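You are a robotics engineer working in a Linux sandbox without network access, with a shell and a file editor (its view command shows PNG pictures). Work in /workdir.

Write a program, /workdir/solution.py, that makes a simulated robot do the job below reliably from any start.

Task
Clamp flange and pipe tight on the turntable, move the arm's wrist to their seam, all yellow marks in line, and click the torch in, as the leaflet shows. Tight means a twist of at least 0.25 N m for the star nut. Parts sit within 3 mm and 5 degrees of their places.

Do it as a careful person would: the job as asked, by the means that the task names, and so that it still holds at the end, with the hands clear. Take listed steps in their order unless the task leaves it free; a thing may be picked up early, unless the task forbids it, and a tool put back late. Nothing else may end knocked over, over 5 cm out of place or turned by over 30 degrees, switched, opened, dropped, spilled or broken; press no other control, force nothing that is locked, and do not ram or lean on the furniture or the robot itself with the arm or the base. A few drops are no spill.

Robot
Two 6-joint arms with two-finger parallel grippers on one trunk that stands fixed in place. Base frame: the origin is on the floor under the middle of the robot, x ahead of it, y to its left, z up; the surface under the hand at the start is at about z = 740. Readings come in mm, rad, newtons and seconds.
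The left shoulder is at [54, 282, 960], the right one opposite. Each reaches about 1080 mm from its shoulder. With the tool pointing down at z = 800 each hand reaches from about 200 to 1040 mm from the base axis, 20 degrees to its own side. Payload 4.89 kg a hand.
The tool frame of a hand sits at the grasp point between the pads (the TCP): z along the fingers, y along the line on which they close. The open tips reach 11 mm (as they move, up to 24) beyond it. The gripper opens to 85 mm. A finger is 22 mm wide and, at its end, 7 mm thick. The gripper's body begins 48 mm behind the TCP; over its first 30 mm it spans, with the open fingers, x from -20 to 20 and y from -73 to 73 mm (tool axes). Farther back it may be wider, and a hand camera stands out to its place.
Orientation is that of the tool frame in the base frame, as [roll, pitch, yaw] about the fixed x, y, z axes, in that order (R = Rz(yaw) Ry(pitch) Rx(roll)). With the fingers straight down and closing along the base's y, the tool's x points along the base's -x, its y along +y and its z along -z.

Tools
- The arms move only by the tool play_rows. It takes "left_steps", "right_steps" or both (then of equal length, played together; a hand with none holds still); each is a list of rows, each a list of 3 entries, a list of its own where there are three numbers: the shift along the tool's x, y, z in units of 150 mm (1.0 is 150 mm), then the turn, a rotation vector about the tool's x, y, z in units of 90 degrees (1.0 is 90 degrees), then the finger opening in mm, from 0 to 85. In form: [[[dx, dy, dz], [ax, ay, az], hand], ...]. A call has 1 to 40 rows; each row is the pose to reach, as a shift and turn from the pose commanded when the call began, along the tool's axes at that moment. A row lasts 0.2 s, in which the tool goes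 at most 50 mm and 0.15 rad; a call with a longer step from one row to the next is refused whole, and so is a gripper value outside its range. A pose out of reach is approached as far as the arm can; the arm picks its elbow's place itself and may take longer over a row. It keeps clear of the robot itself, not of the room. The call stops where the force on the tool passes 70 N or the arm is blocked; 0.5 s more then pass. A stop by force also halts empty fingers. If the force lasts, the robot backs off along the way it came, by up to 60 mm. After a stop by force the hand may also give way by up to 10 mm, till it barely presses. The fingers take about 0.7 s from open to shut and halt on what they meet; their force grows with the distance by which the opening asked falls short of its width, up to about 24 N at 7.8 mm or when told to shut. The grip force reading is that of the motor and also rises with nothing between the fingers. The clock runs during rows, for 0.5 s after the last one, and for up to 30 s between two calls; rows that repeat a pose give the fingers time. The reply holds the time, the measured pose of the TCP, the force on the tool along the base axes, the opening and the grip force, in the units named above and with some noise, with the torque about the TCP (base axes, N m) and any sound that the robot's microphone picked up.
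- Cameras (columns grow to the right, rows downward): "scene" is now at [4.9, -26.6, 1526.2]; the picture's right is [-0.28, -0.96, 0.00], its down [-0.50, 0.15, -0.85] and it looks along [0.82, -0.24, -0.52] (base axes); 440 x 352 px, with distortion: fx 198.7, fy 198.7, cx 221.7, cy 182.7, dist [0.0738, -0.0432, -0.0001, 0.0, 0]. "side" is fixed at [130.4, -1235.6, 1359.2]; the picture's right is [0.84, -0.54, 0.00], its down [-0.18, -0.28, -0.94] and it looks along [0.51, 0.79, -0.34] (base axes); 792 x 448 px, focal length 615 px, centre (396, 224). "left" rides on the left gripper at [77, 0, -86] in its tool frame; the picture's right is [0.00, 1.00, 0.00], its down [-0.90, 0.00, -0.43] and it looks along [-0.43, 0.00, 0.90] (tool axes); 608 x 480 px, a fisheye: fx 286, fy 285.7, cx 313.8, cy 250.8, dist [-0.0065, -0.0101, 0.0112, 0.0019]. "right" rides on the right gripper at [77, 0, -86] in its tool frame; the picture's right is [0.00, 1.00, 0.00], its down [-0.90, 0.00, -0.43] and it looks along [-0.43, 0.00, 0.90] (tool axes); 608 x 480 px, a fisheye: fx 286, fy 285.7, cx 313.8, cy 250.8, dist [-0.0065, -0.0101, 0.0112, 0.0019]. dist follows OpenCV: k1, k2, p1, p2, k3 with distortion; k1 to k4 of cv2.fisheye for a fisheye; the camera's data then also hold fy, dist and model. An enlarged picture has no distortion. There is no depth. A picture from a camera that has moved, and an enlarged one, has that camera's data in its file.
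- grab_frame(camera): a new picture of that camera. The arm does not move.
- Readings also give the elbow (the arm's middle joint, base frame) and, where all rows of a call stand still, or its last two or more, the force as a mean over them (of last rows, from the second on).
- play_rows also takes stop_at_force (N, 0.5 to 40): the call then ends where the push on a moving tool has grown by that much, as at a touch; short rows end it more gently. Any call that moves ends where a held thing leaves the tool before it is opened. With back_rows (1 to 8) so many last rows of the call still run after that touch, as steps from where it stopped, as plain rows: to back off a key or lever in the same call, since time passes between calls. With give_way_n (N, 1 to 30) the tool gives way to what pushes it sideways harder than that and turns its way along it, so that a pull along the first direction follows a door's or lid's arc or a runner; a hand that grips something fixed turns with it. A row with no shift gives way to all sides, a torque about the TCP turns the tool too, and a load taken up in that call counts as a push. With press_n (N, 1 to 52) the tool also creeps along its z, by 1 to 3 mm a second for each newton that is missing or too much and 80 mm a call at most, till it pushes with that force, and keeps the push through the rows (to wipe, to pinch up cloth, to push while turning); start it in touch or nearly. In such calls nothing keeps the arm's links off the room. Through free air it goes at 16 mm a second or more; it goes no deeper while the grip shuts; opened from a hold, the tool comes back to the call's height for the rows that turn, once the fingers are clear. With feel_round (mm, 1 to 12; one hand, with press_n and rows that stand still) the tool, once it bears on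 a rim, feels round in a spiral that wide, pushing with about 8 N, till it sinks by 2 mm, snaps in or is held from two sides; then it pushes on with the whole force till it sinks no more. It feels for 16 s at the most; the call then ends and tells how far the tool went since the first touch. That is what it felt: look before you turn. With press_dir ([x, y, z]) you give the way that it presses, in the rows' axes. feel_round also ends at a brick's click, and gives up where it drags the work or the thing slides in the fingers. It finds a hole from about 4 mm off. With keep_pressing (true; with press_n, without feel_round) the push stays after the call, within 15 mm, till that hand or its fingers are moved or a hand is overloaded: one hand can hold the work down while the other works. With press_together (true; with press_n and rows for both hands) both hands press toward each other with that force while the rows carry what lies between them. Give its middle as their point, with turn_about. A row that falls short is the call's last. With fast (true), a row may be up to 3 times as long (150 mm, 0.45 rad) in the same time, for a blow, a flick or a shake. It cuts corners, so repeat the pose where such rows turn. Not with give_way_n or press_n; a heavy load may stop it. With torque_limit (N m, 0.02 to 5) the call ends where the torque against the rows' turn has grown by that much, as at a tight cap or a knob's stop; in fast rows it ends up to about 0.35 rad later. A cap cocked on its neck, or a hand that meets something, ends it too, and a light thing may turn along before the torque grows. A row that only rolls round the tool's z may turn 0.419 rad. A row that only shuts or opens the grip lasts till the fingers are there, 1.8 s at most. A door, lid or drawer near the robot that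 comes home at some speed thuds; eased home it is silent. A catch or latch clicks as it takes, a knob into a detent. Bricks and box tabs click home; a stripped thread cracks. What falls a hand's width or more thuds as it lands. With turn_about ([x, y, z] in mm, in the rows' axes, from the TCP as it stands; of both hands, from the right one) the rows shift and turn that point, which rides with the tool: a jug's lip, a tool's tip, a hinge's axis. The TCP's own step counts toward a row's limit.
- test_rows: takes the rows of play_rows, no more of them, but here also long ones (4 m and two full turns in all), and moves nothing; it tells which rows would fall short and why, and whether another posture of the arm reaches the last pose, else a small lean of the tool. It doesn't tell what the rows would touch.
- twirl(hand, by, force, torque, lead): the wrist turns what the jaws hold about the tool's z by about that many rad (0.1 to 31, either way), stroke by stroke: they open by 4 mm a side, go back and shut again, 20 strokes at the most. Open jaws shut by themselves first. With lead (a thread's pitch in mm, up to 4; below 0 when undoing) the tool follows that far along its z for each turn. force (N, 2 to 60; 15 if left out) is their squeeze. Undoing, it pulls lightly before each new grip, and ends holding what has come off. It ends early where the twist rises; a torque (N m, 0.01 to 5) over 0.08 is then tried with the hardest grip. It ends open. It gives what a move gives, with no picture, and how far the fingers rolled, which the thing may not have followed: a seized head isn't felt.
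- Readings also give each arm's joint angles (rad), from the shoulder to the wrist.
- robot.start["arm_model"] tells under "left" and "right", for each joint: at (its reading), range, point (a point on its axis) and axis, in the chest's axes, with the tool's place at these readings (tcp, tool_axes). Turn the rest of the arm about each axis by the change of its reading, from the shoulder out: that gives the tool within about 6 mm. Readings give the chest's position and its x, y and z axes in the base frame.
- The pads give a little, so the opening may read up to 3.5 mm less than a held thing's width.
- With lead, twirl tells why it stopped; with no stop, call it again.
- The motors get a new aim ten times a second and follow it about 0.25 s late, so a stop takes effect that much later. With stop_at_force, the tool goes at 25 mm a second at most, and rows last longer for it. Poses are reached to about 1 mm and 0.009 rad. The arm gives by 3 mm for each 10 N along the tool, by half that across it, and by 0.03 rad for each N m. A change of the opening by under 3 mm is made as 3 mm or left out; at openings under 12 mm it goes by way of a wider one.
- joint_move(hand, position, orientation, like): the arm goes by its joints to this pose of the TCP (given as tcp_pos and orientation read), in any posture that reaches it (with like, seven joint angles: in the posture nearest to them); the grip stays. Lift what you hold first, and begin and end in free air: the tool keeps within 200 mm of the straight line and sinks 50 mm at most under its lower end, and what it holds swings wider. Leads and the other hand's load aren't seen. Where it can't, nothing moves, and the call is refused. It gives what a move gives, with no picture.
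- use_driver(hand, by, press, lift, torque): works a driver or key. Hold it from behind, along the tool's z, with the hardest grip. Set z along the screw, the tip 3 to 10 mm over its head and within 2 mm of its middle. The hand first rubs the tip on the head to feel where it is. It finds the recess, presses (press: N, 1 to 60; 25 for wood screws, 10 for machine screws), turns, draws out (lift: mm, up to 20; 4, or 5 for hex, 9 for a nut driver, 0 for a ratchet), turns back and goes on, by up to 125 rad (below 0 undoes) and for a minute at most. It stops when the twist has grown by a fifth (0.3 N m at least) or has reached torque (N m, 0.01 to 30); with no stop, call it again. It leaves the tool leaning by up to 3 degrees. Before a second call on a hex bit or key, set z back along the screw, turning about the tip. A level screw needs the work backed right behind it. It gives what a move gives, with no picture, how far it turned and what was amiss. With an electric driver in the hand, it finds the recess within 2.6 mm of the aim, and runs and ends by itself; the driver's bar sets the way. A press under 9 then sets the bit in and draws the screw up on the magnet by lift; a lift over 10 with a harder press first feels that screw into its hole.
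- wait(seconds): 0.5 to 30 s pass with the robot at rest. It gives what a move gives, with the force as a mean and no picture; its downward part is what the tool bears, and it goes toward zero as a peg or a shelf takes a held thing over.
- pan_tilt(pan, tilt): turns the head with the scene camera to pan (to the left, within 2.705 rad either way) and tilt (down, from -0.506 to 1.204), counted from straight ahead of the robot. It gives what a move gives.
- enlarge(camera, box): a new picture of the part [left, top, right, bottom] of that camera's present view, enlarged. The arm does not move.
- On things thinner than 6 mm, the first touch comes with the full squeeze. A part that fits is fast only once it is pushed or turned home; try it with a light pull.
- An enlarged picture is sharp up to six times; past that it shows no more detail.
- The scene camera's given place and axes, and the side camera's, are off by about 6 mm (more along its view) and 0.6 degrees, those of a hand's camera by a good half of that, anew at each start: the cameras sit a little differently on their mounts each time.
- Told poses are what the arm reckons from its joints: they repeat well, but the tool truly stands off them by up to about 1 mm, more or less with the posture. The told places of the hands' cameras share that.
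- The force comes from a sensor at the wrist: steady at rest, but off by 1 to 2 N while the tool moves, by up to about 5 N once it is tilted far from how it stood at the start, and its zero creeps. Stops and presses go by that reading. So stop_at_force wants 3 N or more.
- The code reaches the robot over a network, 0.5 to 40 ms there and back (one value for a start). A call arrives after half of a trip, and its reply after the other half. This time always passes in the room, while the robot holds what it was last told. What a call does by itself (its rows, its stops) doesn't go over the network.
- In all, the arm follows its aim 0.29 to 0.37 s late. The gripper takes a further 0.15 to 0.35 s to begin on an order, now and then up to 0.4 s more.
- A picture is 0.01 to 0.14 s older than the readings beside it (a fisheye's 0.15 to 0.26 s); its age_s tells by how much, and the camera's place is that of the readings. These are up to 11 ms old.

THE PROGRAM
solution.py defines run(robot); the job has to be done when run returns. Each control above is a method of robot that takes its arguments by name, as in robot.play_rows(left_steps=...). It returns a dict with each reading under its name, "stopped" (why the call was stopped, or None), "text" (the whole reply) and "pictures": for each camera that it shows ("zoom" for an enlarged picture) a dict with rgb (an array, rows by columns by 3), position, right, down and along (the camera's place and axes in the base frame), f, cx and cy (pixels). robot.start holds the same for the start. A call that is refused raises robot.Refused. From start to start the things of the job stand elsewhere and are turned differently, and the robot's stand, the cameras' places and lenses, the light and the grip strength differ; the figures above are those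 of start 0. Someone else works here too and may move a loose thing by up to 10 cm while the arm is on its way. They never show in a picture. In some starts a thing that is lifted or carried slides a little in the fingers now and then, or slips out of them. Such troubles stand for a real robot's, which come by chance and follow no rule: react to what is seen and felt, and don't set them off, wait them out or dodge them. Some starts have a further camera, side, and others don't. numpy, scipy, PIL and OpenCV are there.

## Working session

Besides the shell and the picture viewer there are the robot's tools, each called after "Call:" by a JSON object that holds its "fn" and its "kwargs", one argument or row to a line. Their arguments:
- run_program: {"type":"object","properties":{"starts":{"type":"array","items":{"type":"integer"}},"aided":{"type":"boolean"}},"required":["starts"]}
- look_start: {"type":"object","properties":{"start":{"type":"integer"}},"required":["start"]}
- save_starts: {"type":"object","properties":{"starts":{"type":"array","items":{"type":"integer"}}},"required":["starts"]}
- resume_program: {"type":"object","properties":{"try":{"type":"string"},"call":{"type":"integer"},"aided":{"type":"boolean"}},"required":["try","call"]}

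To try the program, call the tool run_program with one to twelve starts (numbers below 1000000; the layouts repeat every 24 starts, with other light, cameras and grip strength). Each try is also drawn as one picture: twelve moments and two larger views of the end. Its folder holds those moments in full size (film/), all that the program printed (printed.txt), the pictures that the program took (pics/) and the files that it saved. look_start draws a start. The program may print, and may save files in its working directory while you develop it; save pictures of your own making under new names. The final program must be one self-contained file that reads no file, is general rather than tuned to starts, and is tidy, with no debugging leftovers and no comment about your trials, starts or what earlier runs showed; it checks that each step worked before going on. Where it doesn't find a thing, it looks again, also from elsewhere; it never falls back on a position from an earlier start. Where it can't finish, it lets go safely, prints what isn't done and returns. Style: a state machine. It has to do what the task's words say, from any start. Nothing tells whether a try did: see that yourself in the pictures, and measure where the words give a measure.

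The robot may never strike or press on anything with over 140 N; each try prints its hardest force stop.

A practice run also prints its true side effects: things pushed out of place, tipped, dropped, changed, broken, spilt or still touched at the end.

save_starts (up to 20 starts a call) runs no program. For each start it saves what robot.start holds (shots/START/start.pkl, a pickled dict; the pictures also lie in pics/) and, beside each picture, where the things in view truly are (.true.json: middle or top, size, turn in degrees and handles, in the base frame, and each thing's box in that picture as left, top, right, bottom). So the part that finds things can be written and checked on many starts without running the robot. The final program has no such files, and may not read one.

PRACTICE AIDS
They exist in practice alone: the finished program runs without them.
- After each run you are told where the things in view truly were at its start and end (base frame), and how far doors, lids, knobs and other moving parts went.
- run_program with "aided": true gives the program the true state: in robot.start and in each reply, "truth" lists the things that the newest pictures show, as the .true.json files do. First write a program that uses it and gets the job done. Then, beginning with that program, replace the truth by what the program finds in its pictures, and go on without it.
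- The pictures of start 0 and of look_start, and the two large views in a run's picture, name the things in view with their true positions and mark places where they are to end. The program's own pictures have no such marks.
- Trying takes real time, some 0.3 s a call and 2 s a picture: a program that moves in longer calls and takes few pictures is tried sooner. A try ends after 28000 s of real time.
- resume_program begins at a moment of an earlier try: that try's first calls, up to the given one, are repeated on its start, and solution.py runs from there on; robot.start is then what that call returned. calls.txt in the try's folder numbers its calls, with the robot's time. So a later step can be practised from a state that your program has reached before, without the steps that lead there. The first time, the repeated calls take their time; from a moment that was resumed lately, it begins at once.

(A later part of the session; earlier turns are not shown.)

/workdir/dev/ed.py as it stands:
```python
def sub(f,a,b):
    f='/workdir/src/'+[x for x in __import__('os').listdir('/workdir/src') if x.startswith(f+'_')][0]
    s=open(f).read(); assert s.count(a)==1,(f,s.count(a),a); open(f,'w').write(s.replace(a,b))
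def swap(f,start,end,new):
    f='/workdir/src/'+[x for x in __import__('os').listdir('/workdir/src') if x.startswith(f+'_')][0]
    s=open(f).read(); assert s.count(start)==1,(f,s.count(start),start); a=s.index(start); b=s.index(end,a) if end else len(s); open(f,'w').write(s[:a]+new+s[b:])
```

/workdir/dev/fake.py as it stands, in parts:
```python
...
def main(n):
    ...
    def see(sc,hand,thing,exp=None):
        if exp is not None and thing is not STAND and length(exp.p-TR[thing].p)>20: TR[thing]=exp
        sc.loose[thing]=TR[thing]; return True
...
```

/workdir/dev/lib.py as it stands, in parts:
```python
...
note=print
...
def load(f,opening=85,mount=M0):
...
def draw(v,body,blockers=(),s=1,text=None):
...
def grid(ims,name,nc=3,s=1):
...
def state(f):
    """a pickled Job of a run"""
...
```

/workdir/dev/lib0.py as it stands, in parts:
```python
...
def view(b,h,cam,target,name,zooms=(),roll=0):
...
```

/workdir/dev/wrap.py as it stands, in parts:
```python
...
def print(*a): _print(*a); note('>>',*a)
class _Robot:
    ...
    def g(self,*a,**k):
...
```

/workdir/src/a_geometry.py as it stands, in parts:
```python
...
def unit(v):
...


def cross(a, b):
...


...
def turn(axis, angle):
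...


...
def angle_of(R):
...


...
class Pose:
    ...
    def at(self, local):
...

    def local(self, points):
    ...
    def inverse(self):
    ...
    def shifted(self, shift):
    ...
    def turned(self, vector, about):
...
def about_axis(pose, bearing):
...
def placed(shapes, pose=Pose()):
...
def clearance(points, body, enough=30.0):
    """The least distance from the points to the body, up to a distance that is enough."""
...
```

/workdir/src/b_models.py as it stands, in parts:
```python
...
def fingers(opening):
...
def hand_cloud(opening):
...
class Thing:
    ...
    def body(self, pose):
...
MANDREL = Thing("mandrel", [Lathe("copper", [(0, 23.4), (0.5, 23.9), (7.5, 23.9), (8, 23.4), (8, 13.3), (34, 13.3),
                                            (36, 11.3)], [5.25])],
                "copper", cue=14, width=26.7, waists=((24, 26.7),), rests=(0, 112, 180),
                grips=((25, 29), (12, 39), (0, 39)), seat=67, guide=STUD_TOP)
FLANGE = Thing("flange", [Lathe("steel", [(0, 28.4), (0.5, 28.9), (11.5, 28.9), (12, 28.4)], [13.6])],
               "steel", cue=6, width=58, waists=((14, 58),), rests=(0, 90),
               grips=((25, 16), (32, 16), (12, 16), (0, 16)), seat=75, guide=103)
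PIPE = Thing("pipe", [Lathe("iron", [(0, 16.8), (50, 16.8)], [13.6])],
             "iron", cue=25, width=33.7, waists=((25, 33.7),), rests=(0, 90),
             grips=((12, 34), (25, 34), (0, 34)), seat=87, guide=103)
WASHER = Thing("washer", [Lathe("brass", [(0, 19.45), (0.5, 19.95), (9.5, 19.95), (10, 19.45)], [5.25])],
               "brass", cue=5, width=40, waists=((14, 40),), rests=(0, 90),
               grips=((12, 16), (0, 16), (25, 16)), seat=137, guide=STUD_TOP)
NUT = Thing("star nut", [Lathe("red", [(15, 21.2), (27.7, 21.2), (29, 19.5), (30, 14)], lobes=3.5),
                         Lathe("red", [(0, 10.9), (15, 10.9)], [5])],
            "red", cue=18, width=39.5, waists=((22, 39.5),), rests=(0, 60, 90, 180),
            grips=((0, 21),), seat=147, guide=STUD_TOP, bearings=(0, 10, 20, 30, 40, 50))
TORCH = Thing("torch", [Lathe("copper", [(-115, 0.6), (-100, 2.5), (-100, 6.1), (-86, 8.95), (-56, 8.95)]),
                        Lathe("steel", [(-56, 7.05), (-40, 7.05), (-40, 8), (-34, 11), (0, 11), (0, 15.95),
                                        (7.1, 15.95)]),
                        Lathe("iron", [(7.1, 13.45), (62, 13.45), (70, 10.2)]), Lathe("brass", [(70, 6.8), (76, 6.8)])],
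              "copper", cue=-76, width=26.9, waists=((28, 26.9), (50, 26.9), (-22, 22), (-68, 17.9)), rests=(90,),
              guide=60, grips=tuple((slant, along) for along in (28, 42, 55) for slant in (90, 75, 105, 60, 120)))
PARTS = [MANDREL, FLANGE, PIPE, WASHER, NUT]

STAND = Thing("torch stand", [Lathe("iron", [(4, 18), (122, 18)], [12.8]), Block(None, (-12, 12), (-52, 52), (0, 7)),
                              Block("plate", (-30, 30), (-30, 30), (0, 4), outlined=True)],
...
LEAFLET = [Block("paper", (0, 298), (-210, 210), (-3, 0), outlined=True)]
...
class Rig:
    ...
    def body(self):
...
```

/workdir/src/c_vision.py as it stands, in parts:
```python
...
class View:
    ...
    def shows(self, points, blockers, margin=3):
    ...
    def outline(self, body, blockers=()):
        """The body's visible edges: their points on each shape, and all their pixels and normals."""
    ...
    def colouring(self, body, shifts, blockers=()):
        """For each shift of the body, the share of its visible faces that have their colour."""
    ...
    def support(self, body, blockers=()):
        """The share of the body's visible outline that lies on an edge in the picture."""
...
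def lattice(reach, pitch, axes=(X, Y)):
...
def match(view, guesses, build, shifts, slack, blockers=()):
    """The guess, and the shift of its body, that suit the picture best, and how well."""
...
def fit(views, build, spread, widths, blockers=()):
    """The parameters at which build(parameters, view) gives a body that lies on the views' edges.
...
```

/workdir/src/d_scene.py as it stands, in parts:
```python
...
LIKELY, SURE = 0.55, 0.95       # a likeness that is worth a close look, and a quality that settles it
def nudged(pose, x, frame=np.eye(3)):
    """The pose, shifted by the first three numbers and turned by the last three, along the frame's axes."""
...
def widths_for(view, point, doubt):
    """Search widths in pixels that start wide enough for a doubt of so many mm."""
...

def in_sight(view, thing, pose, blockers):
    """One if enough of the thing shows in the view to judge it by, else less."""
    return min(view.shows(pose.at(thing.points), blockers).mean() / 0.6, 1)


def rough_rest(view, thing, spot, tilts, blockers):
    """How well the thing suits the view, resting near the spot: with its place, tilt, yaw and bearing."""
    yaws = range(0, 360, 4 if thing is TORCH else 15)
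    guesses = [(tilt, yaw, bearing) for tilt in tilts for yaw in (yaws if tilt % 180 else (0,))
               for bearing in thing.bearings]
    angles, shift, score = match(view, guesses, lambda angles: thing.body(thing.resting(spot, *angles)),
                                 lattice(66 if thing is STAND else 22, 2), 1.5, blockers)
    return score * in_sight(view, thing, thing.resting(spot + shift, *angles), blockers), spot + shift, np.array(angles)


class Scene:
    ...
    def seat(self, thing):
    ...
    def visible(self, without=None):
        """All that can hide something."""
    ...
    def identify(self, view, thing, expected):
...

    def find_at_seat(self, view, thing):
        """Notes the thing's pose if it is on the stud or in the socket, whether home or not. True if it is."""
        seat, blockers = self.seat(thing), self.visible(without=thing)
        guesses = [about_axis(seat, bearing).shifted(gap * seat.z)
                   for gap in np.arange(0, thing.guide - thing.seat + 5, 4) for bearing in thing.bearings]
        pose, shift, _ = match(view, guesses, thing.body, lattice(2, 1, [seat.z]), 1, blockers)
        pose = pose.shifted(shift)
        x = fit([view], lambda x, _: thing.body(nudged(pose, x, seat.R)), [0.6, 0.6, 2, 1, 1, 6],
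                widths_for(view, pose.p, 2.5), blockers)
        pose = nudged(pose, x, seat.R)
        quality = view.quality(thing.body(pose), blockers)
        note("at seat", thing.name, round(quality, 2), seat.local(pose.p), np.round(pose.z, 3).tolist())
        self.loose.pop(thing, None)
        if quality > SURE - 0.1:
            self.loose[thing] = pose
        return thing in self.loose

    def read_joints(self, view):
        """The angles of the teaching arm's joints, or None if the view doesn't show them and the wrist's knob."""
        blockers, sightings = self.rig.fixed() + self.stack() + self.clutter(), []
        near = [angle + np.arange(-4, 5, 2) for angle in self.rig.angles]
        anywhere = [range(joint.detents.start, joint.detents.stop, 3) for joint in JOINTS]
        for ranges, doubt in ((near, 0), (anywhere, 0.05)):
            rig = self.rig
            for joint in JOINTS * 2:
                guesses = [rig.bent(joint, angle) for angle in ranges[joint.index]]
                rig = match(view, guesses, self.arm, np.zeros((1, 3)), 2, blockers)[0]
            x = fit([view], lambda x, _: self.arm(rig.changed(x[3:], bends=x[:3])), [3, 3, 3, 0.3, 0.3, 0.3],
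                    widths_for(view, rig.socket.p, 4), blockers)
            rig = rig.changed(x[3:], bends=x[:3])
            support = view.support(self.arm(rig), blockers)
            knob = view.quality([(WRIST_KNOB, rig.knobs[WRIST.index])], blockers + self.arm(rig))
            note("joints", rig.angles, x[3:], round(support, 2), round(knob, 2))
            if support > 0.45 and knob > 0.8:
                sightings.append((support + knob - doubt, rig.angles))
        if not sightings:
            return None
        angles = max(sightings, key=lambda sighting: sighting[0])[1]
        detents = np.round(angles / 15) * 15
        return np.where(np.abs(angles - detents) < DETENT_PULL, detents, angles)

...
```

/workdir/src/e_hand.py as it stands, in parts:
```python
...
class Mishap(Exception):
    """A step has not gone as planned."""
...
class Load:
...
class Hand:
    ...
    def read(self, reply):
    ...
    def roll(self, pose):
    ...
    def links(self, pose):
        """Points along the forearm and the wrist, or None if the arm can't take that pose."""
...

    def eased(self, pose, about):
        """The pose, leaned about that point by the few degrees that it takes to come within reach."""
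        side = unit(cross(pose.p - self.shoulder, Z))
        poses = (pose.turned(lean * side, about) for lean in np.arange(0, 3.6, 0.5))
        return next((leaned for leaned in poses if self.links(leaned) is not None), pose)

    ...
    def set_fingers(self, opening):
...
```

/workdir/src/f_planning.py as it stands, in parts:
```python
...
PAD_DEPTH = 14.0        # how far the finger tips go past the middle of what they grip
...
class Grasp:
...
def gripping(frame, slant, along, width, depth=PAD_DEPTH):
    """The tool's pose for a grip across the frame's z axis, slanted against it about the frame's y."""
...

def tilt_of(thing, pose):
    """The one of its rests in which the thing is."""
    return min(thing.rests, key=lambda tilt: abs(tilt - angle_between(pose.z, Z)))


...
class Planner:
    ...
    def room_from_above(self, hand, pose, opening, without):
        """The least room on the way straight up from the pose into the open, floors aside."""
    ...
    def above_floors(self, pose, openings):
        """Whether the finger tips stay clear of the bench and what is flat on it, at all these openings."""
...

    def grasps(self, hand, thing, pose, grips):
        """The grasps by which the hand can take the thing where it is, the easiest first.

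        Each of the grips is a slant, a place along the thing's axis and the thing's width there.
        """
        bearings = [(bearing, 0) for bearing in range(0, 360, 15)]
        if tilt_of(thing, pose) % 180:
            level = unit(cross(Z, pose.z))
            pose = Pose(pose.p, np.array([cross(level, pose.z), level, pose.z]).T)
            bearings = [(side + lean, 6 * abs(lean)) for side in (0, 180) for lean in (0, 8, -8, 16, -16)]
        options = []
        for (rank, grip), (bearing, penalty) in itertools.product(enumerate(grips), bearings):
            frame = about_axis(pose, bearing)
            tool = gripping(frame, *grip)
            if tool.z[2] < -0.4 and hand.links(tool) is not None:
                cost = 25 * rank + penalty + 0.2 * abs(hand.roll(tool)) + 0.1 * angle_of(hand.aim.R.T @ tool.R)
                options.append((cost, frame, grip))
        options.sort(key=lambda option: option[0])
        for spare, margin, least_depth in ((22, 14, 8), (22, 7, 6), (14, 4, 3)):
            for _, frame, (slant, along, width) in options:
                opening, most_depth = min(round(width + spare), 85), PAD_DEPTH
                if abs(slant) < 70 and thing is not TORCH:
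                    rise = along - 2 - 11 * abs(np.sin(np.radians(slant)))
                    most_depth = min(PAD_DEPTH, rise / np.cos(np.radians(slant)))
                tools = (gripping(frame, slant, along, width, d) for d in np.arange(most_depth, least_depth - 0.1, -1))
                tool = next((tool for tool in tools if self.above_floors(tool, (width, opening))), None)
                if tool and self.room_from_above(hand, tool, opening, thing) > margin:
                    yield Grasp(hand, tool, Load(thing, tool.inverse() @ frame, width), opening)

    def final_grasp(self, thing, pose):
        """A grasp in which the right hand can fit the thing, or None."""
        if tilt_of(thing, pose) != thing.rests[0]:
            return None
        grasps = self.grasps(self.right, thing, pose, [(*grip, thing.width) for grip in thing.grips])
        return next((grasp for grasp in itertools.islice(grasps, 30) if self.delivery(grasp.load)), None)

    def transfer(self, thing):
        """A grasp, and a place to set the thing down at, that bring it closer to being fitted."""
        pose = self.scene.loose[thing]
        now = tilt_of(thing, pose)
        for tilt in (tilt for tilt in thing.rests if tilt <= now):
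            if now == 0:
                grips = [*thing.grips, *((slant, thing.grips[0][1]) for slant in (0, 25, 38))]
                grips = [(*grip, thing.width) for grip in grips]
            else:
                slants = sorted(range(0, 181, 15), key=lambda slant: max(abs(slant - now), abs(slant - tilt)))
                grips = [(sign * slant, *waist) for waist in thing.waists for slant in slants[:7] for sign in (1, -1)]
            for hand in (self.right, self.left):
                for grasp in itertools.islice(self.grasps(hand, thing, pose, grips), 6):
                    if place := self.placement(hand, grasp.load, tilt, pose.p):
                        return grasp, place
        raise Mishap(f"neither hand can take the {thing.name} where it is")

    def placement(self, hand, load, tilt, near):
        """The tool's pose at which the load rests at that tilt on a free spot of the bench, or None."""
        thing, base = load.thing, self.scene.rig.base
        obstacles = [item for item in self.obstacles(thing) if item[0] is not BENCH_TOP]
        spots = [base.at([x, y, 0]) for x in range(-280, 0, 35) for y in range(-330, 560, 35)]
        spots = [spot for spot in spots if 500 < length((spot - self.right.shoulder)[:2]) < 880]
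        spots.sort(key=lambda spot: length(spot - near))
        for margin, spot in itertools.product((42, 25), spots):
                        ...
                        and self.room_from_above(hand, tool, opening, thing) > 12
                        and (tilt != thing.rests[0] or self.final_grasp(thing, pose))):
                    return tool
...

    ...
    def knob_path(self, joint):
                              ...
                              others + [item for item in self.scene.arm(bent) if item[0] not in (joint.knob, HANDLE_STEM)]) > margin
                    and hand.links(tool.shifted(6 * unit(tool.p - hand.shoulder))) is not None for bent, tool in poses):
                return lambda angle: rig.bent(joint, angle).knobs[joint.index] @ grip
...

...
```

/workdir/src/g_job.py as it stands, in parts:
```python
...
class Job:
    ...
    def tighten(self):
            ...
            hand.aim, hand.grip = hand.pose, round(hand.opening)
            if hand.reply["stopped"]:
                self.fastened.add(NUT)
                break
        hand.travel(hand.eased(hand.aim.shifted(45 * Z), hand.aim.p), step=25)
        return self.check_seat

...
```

```bash
cd /workdir && grep -nE "view 1(25|2[6-9]|30)" -A1 runs/019_start2/log.txt | cut -c1-120; cat > dev/t39.py <<'E'
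exec(open('/workdir/dev/lib.py').read())
job=state('runs/019_start2/s122_check_seat.pkl'); sc=job.scene
ims=[]
v=load('runs/019_start2/v125.pkl'); ims.append(draw(v,FLANGE.body(sc.seat(FLANGE).shifted(20*Z)),sc.visible()))
for n in (129,130): ims.append(load(f'runs/019_start2/v{n}.pkl').rgb.astype(np.uint8))
grid(ims,'my/t39.png',3,s=.85)
E
python dev/t39.py
```

```text
180:       view 125 look_at right
181-at seat flange 0.77 [ 0.   0.3 20. ] [0.005, 0.011, 1.0]
--
186:       view 128 look right
187:       view 129 look_at right
188-identify flange [0.41, 0.89] [831.3 -79.3 776.9] [-0.  1.  0.]
189:       view 130 look_at right
190-identify flange [0.58, 1.22] [1074.  -299.7  770.3] [ 0.3  1.  -0.1]
```

View /workdir/my/t39.png

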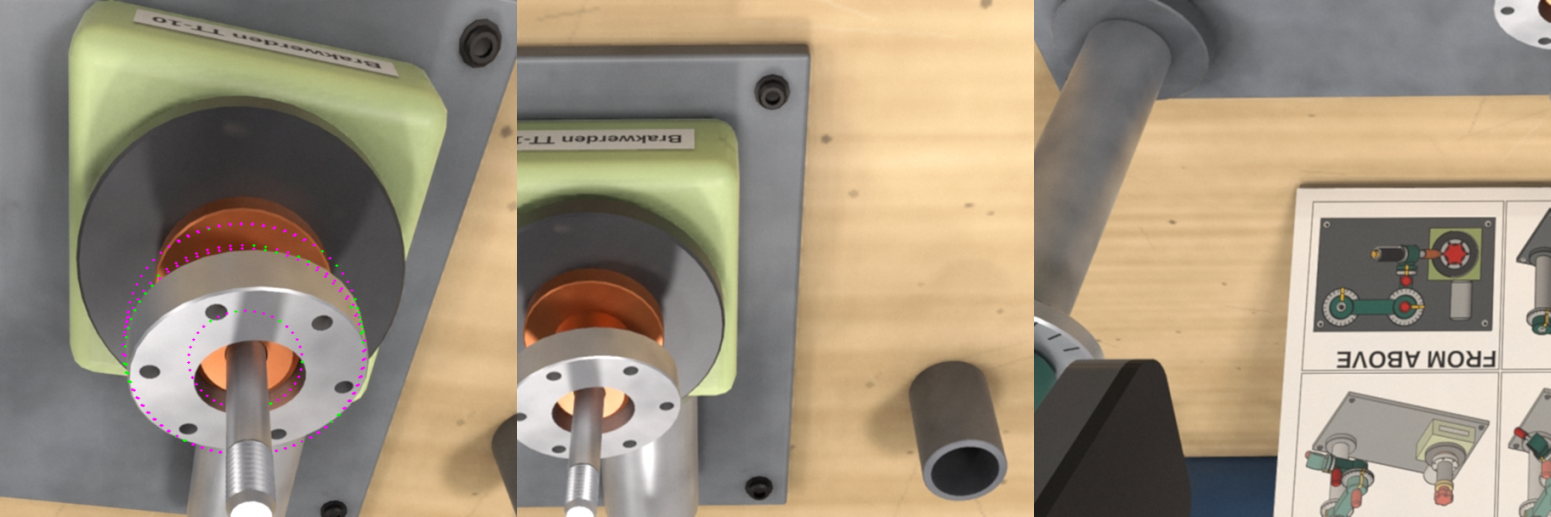

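```bash
cd /workdir && cat > dev/t39.py <<'E'
exec(open('/workdir/dev/lib.py').read())
job=state('runs/019_start2/s125_find.pkl'); sc=job.scene
print(sc.leaflet and (sc.leaflet.p,sc.leaflet.x,sc.leaflet.y))
v=load('runs/019_start2/v130.pkl'); sc.identify(v,FLANGE,Pose([1074,-299,760])); P=sc.loose[FLANGE]; b=sc.visible(FLANGE)
print(in_sight(v,FLANGE,P,b),v.support(FLANGE.body(P),b),v.colouring(FLANGE.body(P),np.zeros((1,3)),b),len(v.outline(FLANGE.body(P),b)[1]))
ims=[draw(v,FLANGE.body(P),b)]
v=load('runs/019_start2/v128.pkl'); ims.append(draw(v,placed(LEAFLET,sc.leaflet) if sc.leaflet else sc.rig.body(),s=1))
grid(ims,'my/t39.png',3)
import re
for d in sorted(glob.glob('runs/01[789]_*')):
    f=sorted(glob.glob(d+'/s*_next_step.pkl'))[0]
    try: j=state(f); print(d[5:],j.scene.leaflet and j.scene.leaflet.p.round(),end='; ')
    except Exception as e: print(d,e)
E
python dev/t39.py
```

```text
(array([1044.54,  -83.78,  739.89]), array([ 0.39, -0.  ,  0.92]), array([0., 1., 0.]))
identify flange [0.13, 1.03] [1083.33 -302.15  770.18] [ 0.25  0.96 -0.14]
0.8101851851851852 0.891566276550293 [1.] 166
017_start0 [1042.  -27.  740.]; 017_start1 [1062.   89.  740.]; 017_start10 [1074.    3.  740.]; 017_start11 [1005.   31.  740.]; 017_start12 [1026.  -73.  740.]; 017_start14 [978.   1. 739.]; 017_start15 [1083.  -75.  740.]; 017_start16 [997. -57. 740.]; 017_start2 [1042.  -84.  740.]; 017_start6 [1093.    8.  740.]; 017_start7 [1071.   85.  740.]; 017_start9 [1036.  -53.  740.]; 018_start15 [1083.  -71.  740.]; 018_start17 [1041.   54.  740.]; 018_start18 [1060.   60.  740.]; 018_start19 [1080. -136.  740.]; 018_start24 [1038.  -28.  739.]; 018_start27 [1030.  -47.  740.]; 018_start28 [1026.   61.  740.]; 018_start32 [1064.   77.  740.]; 018_start33 [1033.  -60.  740.];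 018_start36 [1026.  -74.  740.]; 018_start37 [1043.   31.  740.]; 018_start39 [1084.  -73.  740.]; 019_start0 [1042.  -27.  740.]; 019_start1 [1062.   93.  740.]; 019_start2 [1045.  -84.  740.]; 019_start3 [1033.  -45.  740.]; 019_start4 [1025.   61.  740.]; 019_start5 [1069.   39.  740.]; 019_start6 [1090.    5.  740.]; 019_start8 [1065.   76.  740.]; 
```

View /workdir/my/t39.png

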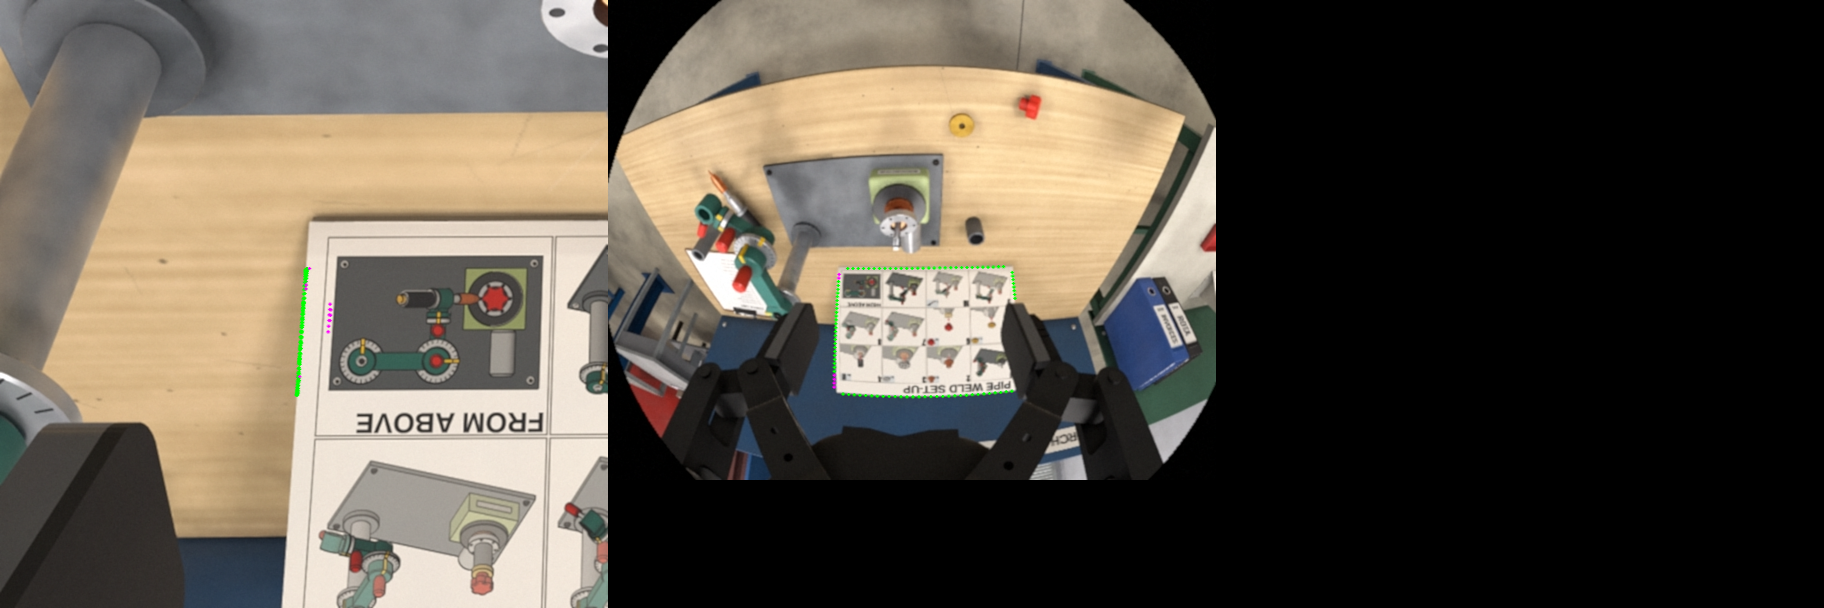

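```bash
cd /workdir && cat > /tmp/e4.py <<'E'
exec(open('/workdir/dev/ed.py').read())
swap('d','def in_sight(','def rough_rest','''def in_sight(view, thing, pose, blockers):
    """One if enough of the thing shows in the view to judge it by, and more than one line of it; else less."""
    normals = view.outline(thing.body(pose), blockers)[2]
    roundness = np.linalg.eigvalsh(normals.T @ normals / max(len(normals), 1))[0]
    return min(view.shows(pose.at(thing.points), blockers).mean() / 0.6, roundness / 0.15, 1)


''')
swap('d','    def find_at_seat(','    def read_joints','''    def find_at_seat(self, view, thing):
        """Notes the thing's pose if it is on the stud or in the socket, home, stuck or cocked. True if it is."""
        seat, blockers = self.seat(thing), self.visible(without=thing)
        self.loose.pop(thing, None)
        gaps = np.arange(0, thing.guide - thing.seat + 5, 4)
        straight = [about_axis(seat, bearing).shifted(gap * seat.z) for gap in gaps for bearing in thing.bearings]
        cocked = [seat @ Pose(gap * Z, turn(turn(Z, way) @ X, tilt))
                  for gap in gaps for way in range(0, 360, 30) for tilt in (6, 14, 22)]
        searches = [(straight, lattice(2, 1, [seat.z]), [0.6, 0.6, 2, 1, 1, 6])]
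        if thing in (FLANGE, PIPE):
            searches.append((cocked, lattice(8, 2), [2, 2, 2, 5, 5, 6]))
        for guesses, shifts, spread in searches:
            pose, shift, _ = match(view, guesses, thing.body, shifts, 1, blockers)
            pose = pose.shifted(shift)
            x = fit([view], lambda x, _: thing.body(nudged(pose, x, seat.R)), spread,
                    widths_for(view, pose.p, 2.5), blockers)
            pose = nudged(pose, x, seat.R)
            quality = view.quality(thing.body(pose), blockers)
            note("at seat", thing.name, round(quality, 2), seat.local(pose.p), np.round(pose.z, 3).tolist())
            if quality > SURE:
                self.loose[thing] = pose
                return True
        return False

''')
sub('b','waists=((22, 39.5),), rests','waists=((22, 39.5), (6, 21.8)), rests')
sub('e','''        return next((leaned for leaned in poses if self.links(leaned) is not None), pose)''',
'''        return next((leaned for leaned in poses if self.reaches(leaned, spare=4)), pose)''')
sub('e','''    def eased(self, pose, about):''','''    def reaches(self, pose, spare=0.0):
        """Whether the arm can take the pose, and go that much farther."""
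        return all(self.links(pose.shifted(k * unit(pose.p - self.shoulder))) is not None for k in {0, spare})

    def eased(self, pose, about):''')
sub('e','np.arange(0, 3.6, 0.5)','np.arange(0, 4.1, 0.5)')
sub('g','''            if hand.reply["stopped"]:
                self.fastened.add(NUT)
                break
''','''            if stop := hand.reply["stopped"]:
                if "twist" in stop:
                    self.fastened.add(NUT)
                hand.set_fingers(60)
                break
''')
sub('f','''                    and hand.links(tool.shifted(6 * unit(tool.p - hand.shoulder))) is not None for bent, tool in poses):''',
'''                    and hand.reaches(tool, spare=6) for bent, tool in poses):''')
swap('f','    def grasps(self','    def final_grasp','''    def grasps(self, hand, thing, pose, grips):
        """The grasps by which the hand can take the thing where it is, the easiest first.

        Each of the grips is a slant, a place along the thing's axis and the thing's width there.
        """
        frames = [(about_axis(pose, bearing), 0) for bearing in range(0, 360, 15)]
        if tilt_of(thing, pose) % 180:
            level = unit(cross(Z, pose.z))
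            pose = Pose(pose.p, np.array([cross(level, pose.z), level, pose.z]).T)
            ends = [pose, pose.turned(180 * Z, pose.at(thing.middle))] if thing in REVERSIBLE else [pose]
            frames = [(about_axis(end, side + lean), 6 * abs(lean))
                      for end in ends for side in (0, 180) for lean in (0, 8, -8, 16, -16)]
        options = []
        for (rank, grip), (frame, penalty) in itertools.product(enumerate(grips), frames):
            tool = gripping(frame, *grip)
            if tool.z[2] < -0.4 and hand.reaches(tool):
                cost = 25 * rank + penalty + 0.2 * abs(hand.roll(tool)) + 0.1 * angle_of(hand.aim.R.T @ tool.R)
                options.append((cost, frame, grip))
        options.sort(key=lambda option: option[0])
        for spare, margin, least_depth in ((22, 14, 8), (22, 7, 6), (14, 4, 3)):
            for _, frame, (slant, along, width) in options:
                opening, most_depth = min(round(width + spare), 85), PAD_DEPTH
                if abs(slant) < 70 and thing is not TORCH:
                    rise = along - 2 - 11 * abs(np.sin(np.radians(slant)))
                    most_depth = min(PAD_DEPTH, rise / np.cos(np.radians(slant)))
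                tools = (gripping(frame, slant, along, width, d) for d in np.arange(most_depth, least_depth - 0.1, -1))
                tool = next((tool for tool in tools if self.above_floors(tool, (width, opening))
                             and straddles(tool, opening, width, thing, frame)), None)
                if tool and self.room_from_above(hand, tool, opening, thing) > margin:
                    yield Grasp(hand, tool, Load(thing, tool.inverse() @ frame, width), opening)

''')
sub('f','''def tilt_of(thing, pose):''','''def straddles(tool, opening, width, thing, pose):
    """Whether the fingers come down past the thing and shut to that width without meeting the rest of it."""
    def gap(opening, rise):
        hand = tool.shifted(rise * Z)
        return min(clearance(pose.at(thing.points), placed(fingers(round(opening)), hand), 3),
                   clearance(hand.at(hand_cloud(round(opening))), thing.body(pose), 3))

    return gap(width + 4, 0) > 0 and all(gap(opening, rise) > 2.5 for rise in (0, 10, 20, 35))


def tilt_of(thing, pose):''')
sub('b','''PARTS = [MANDREL, FLANGE, PIPE, WASHER, NUT]
''','''PARTS = [MANDREL, FLANGE, PIPE, WASHER, NUT]
REVERSIBLE = [FLANGE, PIPE, WASHER]
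''')
swap('f','    def transfer(self','    def placement','''    def turning_grasps(self, thing, pose, tilt):
        """Grasps, by either hand, that take the thing from where it is and suit a turn to that tilt."""
        now = tilt_of(thing, pose)
        if now == 0:
            grips = [(*grip, thing.width) for grip in (*thing.grips, *((k, thing.grips[0][1]) for k in (0, 25, 38)))]
        else:
            leans = {slant: max(abs(slant - now), abs(slant - tilt)) for slant in range(0, 181, 15)}
            grips = [(sign * slant, *waist) for waist in thing.waists for slant in sorted(leans, key=leans.get)
                     for sign in (1, -1) if leans[slant] < 70]
        for hand in (self.right, self.left):
            yield from itertools.islice(self.grasps(hand, thing, pose, grips), 6)

    def leads_on(self, thing, pose):
        """Whether the thing can be fitted from that pose, or else be turned closer to upright."""
        if nearer := [tilt for tilt in thing.rests if tilt < tilt_of(thing, pose)]:
            return any(any(self.turning_grasps(thing, pose, tilt)) for tilt in nearer)
        return bool(self.final_grasp(thing, pose))

    def transfer(self, thing):
        """A grasp, and a place to set the thing down at, that bring it closer to being fitted."""
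        pose = self.scene.loose[thing]
        for tilt in (tilt for tilt in thing.rests if tilt <= tilt_of(thing, pose)):
            for grasp in self.turning_grasps(thing, pose, tilt):
                if place := self.placement(grasp.hand, grasp.load, tilt, pose.p):
                    return grasp, place
        raise Mishap(f"neither hand can take the {thing.name} where it is")

''')
sub('f','''                        and (tilt != thing.rests[0] or self.final_grasp(thing, pose))):''','''                        and straddles(tool, opening, load.width, thing, pose) and self.leads_on(thing, pose)):''')
E
python /tmp/e4.py; grep -n "links(.*) is not None" src/*; cat > dev/t39.py <<'E'
exec(open('/workdir/dev/lib.py').read())
job=state('runs/019_start2/s125_find.pkl'); sc=job.scene
v=load('runs/019_start2/v130.pkl'); sc.identify(v,FLANGE,Pose([1074,-299,760]))
v=load('runs/019_start2/v125.pkl'); print(sc.find_at_seat(v,FLANGE)); g=job.planner.final_grasp(FLANGE,sc.loose[FLANGE]); print(g and (g.pose.p,g.pose.z,g.opening))
E
python dev/t39.py; grep -h "at seat" runs/01[678]*/log.txt | sed -E 's/ \[.*//' | awk '{q=$NF; $NF=""; if (q>0.6) {if (!($0 in m) || q<m[$0]) m[$0]=q} else if (q>M[$0]) M[$0]=q} END{for(k in m) print k,m[k],M[k]}'
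```

```text
src/e_hand.py:82:        return all(self.links(pose.shifted(k * unit(pose.p - self.shoulder))) is not None for k in {0, spare})
src/f_planning.py:89:                way = next((way for way in ways if hand.links(way.shifted(6 * Z)) is not None), None)
src/f_planning.py:206:                if tool.z[2] < -0.35 and abs(tool.y[2]) < 0.1 and hand.links(tool) is not None:
src/g_job.py:113:        for lookout in (pose for pose in lookouts if hand.links(pose) is not None):
src/g_job.py:126:            if pose := next((pose for pose in poses if hand.links(pose) is not None), None):
identify flange [0.13, -0.02] [1082.13 -275.5   740.  ] [-0.  0.  1.]
at seat flange 0.77 [ 0.05  0.34 20.01] [0.005, 0.011, 1.0]
at seat flange 1.4 [-0.11  0.15 23.19] [0.257, 0.114, 0.96]
True
(array([ 823.86, -123.89,  861.71]), array([-0.03, -0.47, -0.88]), 80)
at seat torch  1.19 0.42
at seat washer  1.21 
at seat flange  1.21 
at seat star nut  1.12 0.25
at seat pipe  1.1 0.38
at seat mandrel  1.22 
```

```bash
cd /workdir && sed -i 's/hand.links(way.shifted(6 \* Z)) is not None/hand.reaches(way.shifted(6 * Z))/; s/hand.links(tool) is not None/hand.reaches(tool)/' src/f_planning.py && sed -i 's/hand.links(pose) is not None/hand.reaches(pose)/' src/g_job.py && sed -i 's/length(exp.p-TR\[thing\].p)>20: TR/(length(exp.p-TR[thing].p)>20 or angle_between(exp.z,TR[thing].z)>10): TR/' dev/fake.py && (OMP_NUM_THREADS=1 timeout 570 python dev/fake.py drop 0 1 2 3 4 5 6 7 8 9 > /tmp/a.txt 2>&1 & OMP_NUM_THREADS=1 timeout 570 python dev/fake.py drop 10 11 12 13 14 15 16 17 18 19 > /tmp/b.txt 2>&1; wait); cat /tmp/a.txt /tmp/b.txt | sed -E 's/\[ *([0-9-]+)\. +([0-9-]+)\.\]/\1,\2/g'
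```

```text
Not done: mandrel, flange, pipe, washer, star nut, wrist, forearm, upper arm, torch
0 sim 47 cpu 37 neither hand can take the mandrel where it is neither hand can take the mandrel where it is neither hand can take the mandrel where it is neither hand can take the mandrel where it is neither hand can take the mandrel where it is neither hand can take the mandrel where it is neither hand can take the mandrel where it is
Not done: mandrel, flange, pipe, washer, star nut, wrist, forearm, upper arm, torch
1 sim 48 cpu 95 neither hand can take the mandrel where it is neither hand can take the mandrel where it is neither hand can take the mandrel where it is neither hand can take the mandrel where it is neither hand can take the mandrel where it is neither hand can take the mandrel where it is neither hand can take the mandrel where it is
Not done: mandrel, flange, pipe, washer, star nut, wrist, forearm, upper arm, torch
2 sim 48 cpu 35 neither hand can take the mandrel where it is neither hand can take the mandrel where it is neither hand can take the mandrel where it is neither hand can take the mandrel where it is neither hand can take the mandrel where it is neither hand can take the mandrel where it is neither hand can take the mandrel where it is
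Not done: mandrel, flange, pipe, washer, star nut, wrist, forearm, upper arm, torch
3 sim 48 cpu 39 neither hand can take the mandrel where it is neither hand can take the mandrel where it is neither hand can take the mandrel where it is neither hand can take the mandrel where it is neither hand can take the mandrel where it is neither hand can take the mandrel where it is neither hand can take the mandrel where it is
Not done: mandrel, flange, pipe, washer, star nut, wrist, forearm, upper arm, torch
4 sim 49 cpu 35 neither hand can take the mandrel where it is neither hand can take the mandrel where it is neither hand can take the mandrel where it is neither hand can take the mandrel where it is neither hand can take the mandrel where it is neither hand can take the mandrel where it is neither hand can take the mandrel where it is
Not done: mandrel, flange, pipe, washer, star nut, wrist, forearm, upper arm, torch
5 sim 49 cpu 31 neither hand can take the mandrel where it is neither hand can take the mandrel where it is neither hand can take the mandrel where it is neither hand can take the mandrel where it is neither hand can take the mandrel where it is neither hand can take the mandrel where it is neither hand can take the mandrel where it is
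Not done: star nut, wrist, forearm, upper arm, torch
6 sim 271 cpu 2 mand:l52/-139/49->768,87 mand:r25/-4/49 short8 flan:r45/-110/80->665,-130 flan:r25/-1/80 short12 pipe:r45/65/56->667,180 pipe:r12/6/56 wash:r45/33/62->739,125 wash:r12/-1/62 star:r45/-23/62->707,50 star:r0/-4/62
Not done: mandrel, flange, pipe, washer, star nut, wrist, forearm, upper arm, torch
7 sim 48 cpu 22 neither hand can take the mandrel where it is neither hand can take the mandrel where it is neither hand can take the mandrel where it is neither hand can take the mandrel where it is neither hand can take the mandrel where it is neither hand can take the mandrel where it is neither hand can take the mandrel where it is
Not done: mandrel, flange, pipe, washer, star nut, wrist, forearm, upper arm, torch
8 sim 49 cpu 22 neither hand can take the mandrel where it is neither hand can take the mandrel where it is neither hand can take the mandrel where it is neither hand can take the mandrel where it is neither hand can take the mandrel where it is neither hand can take the mandrel where it is neither hand can take the mandrel where it is
Not done: star nut, wrist, forearm, upper arm, torch
9 sim 251 cpu 19 mand:l52/-118/49->803,37 mand:r25/7/49 short8 flan:r45/-16/80->680,-32 flan:r25/-10/80 short12 pipe:l30/-112/56->806,35 pipe:r12/7/56 wash:l45/-70/62->805,36 wash:r12/7/62 neither hand can take the star nut where it is
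```

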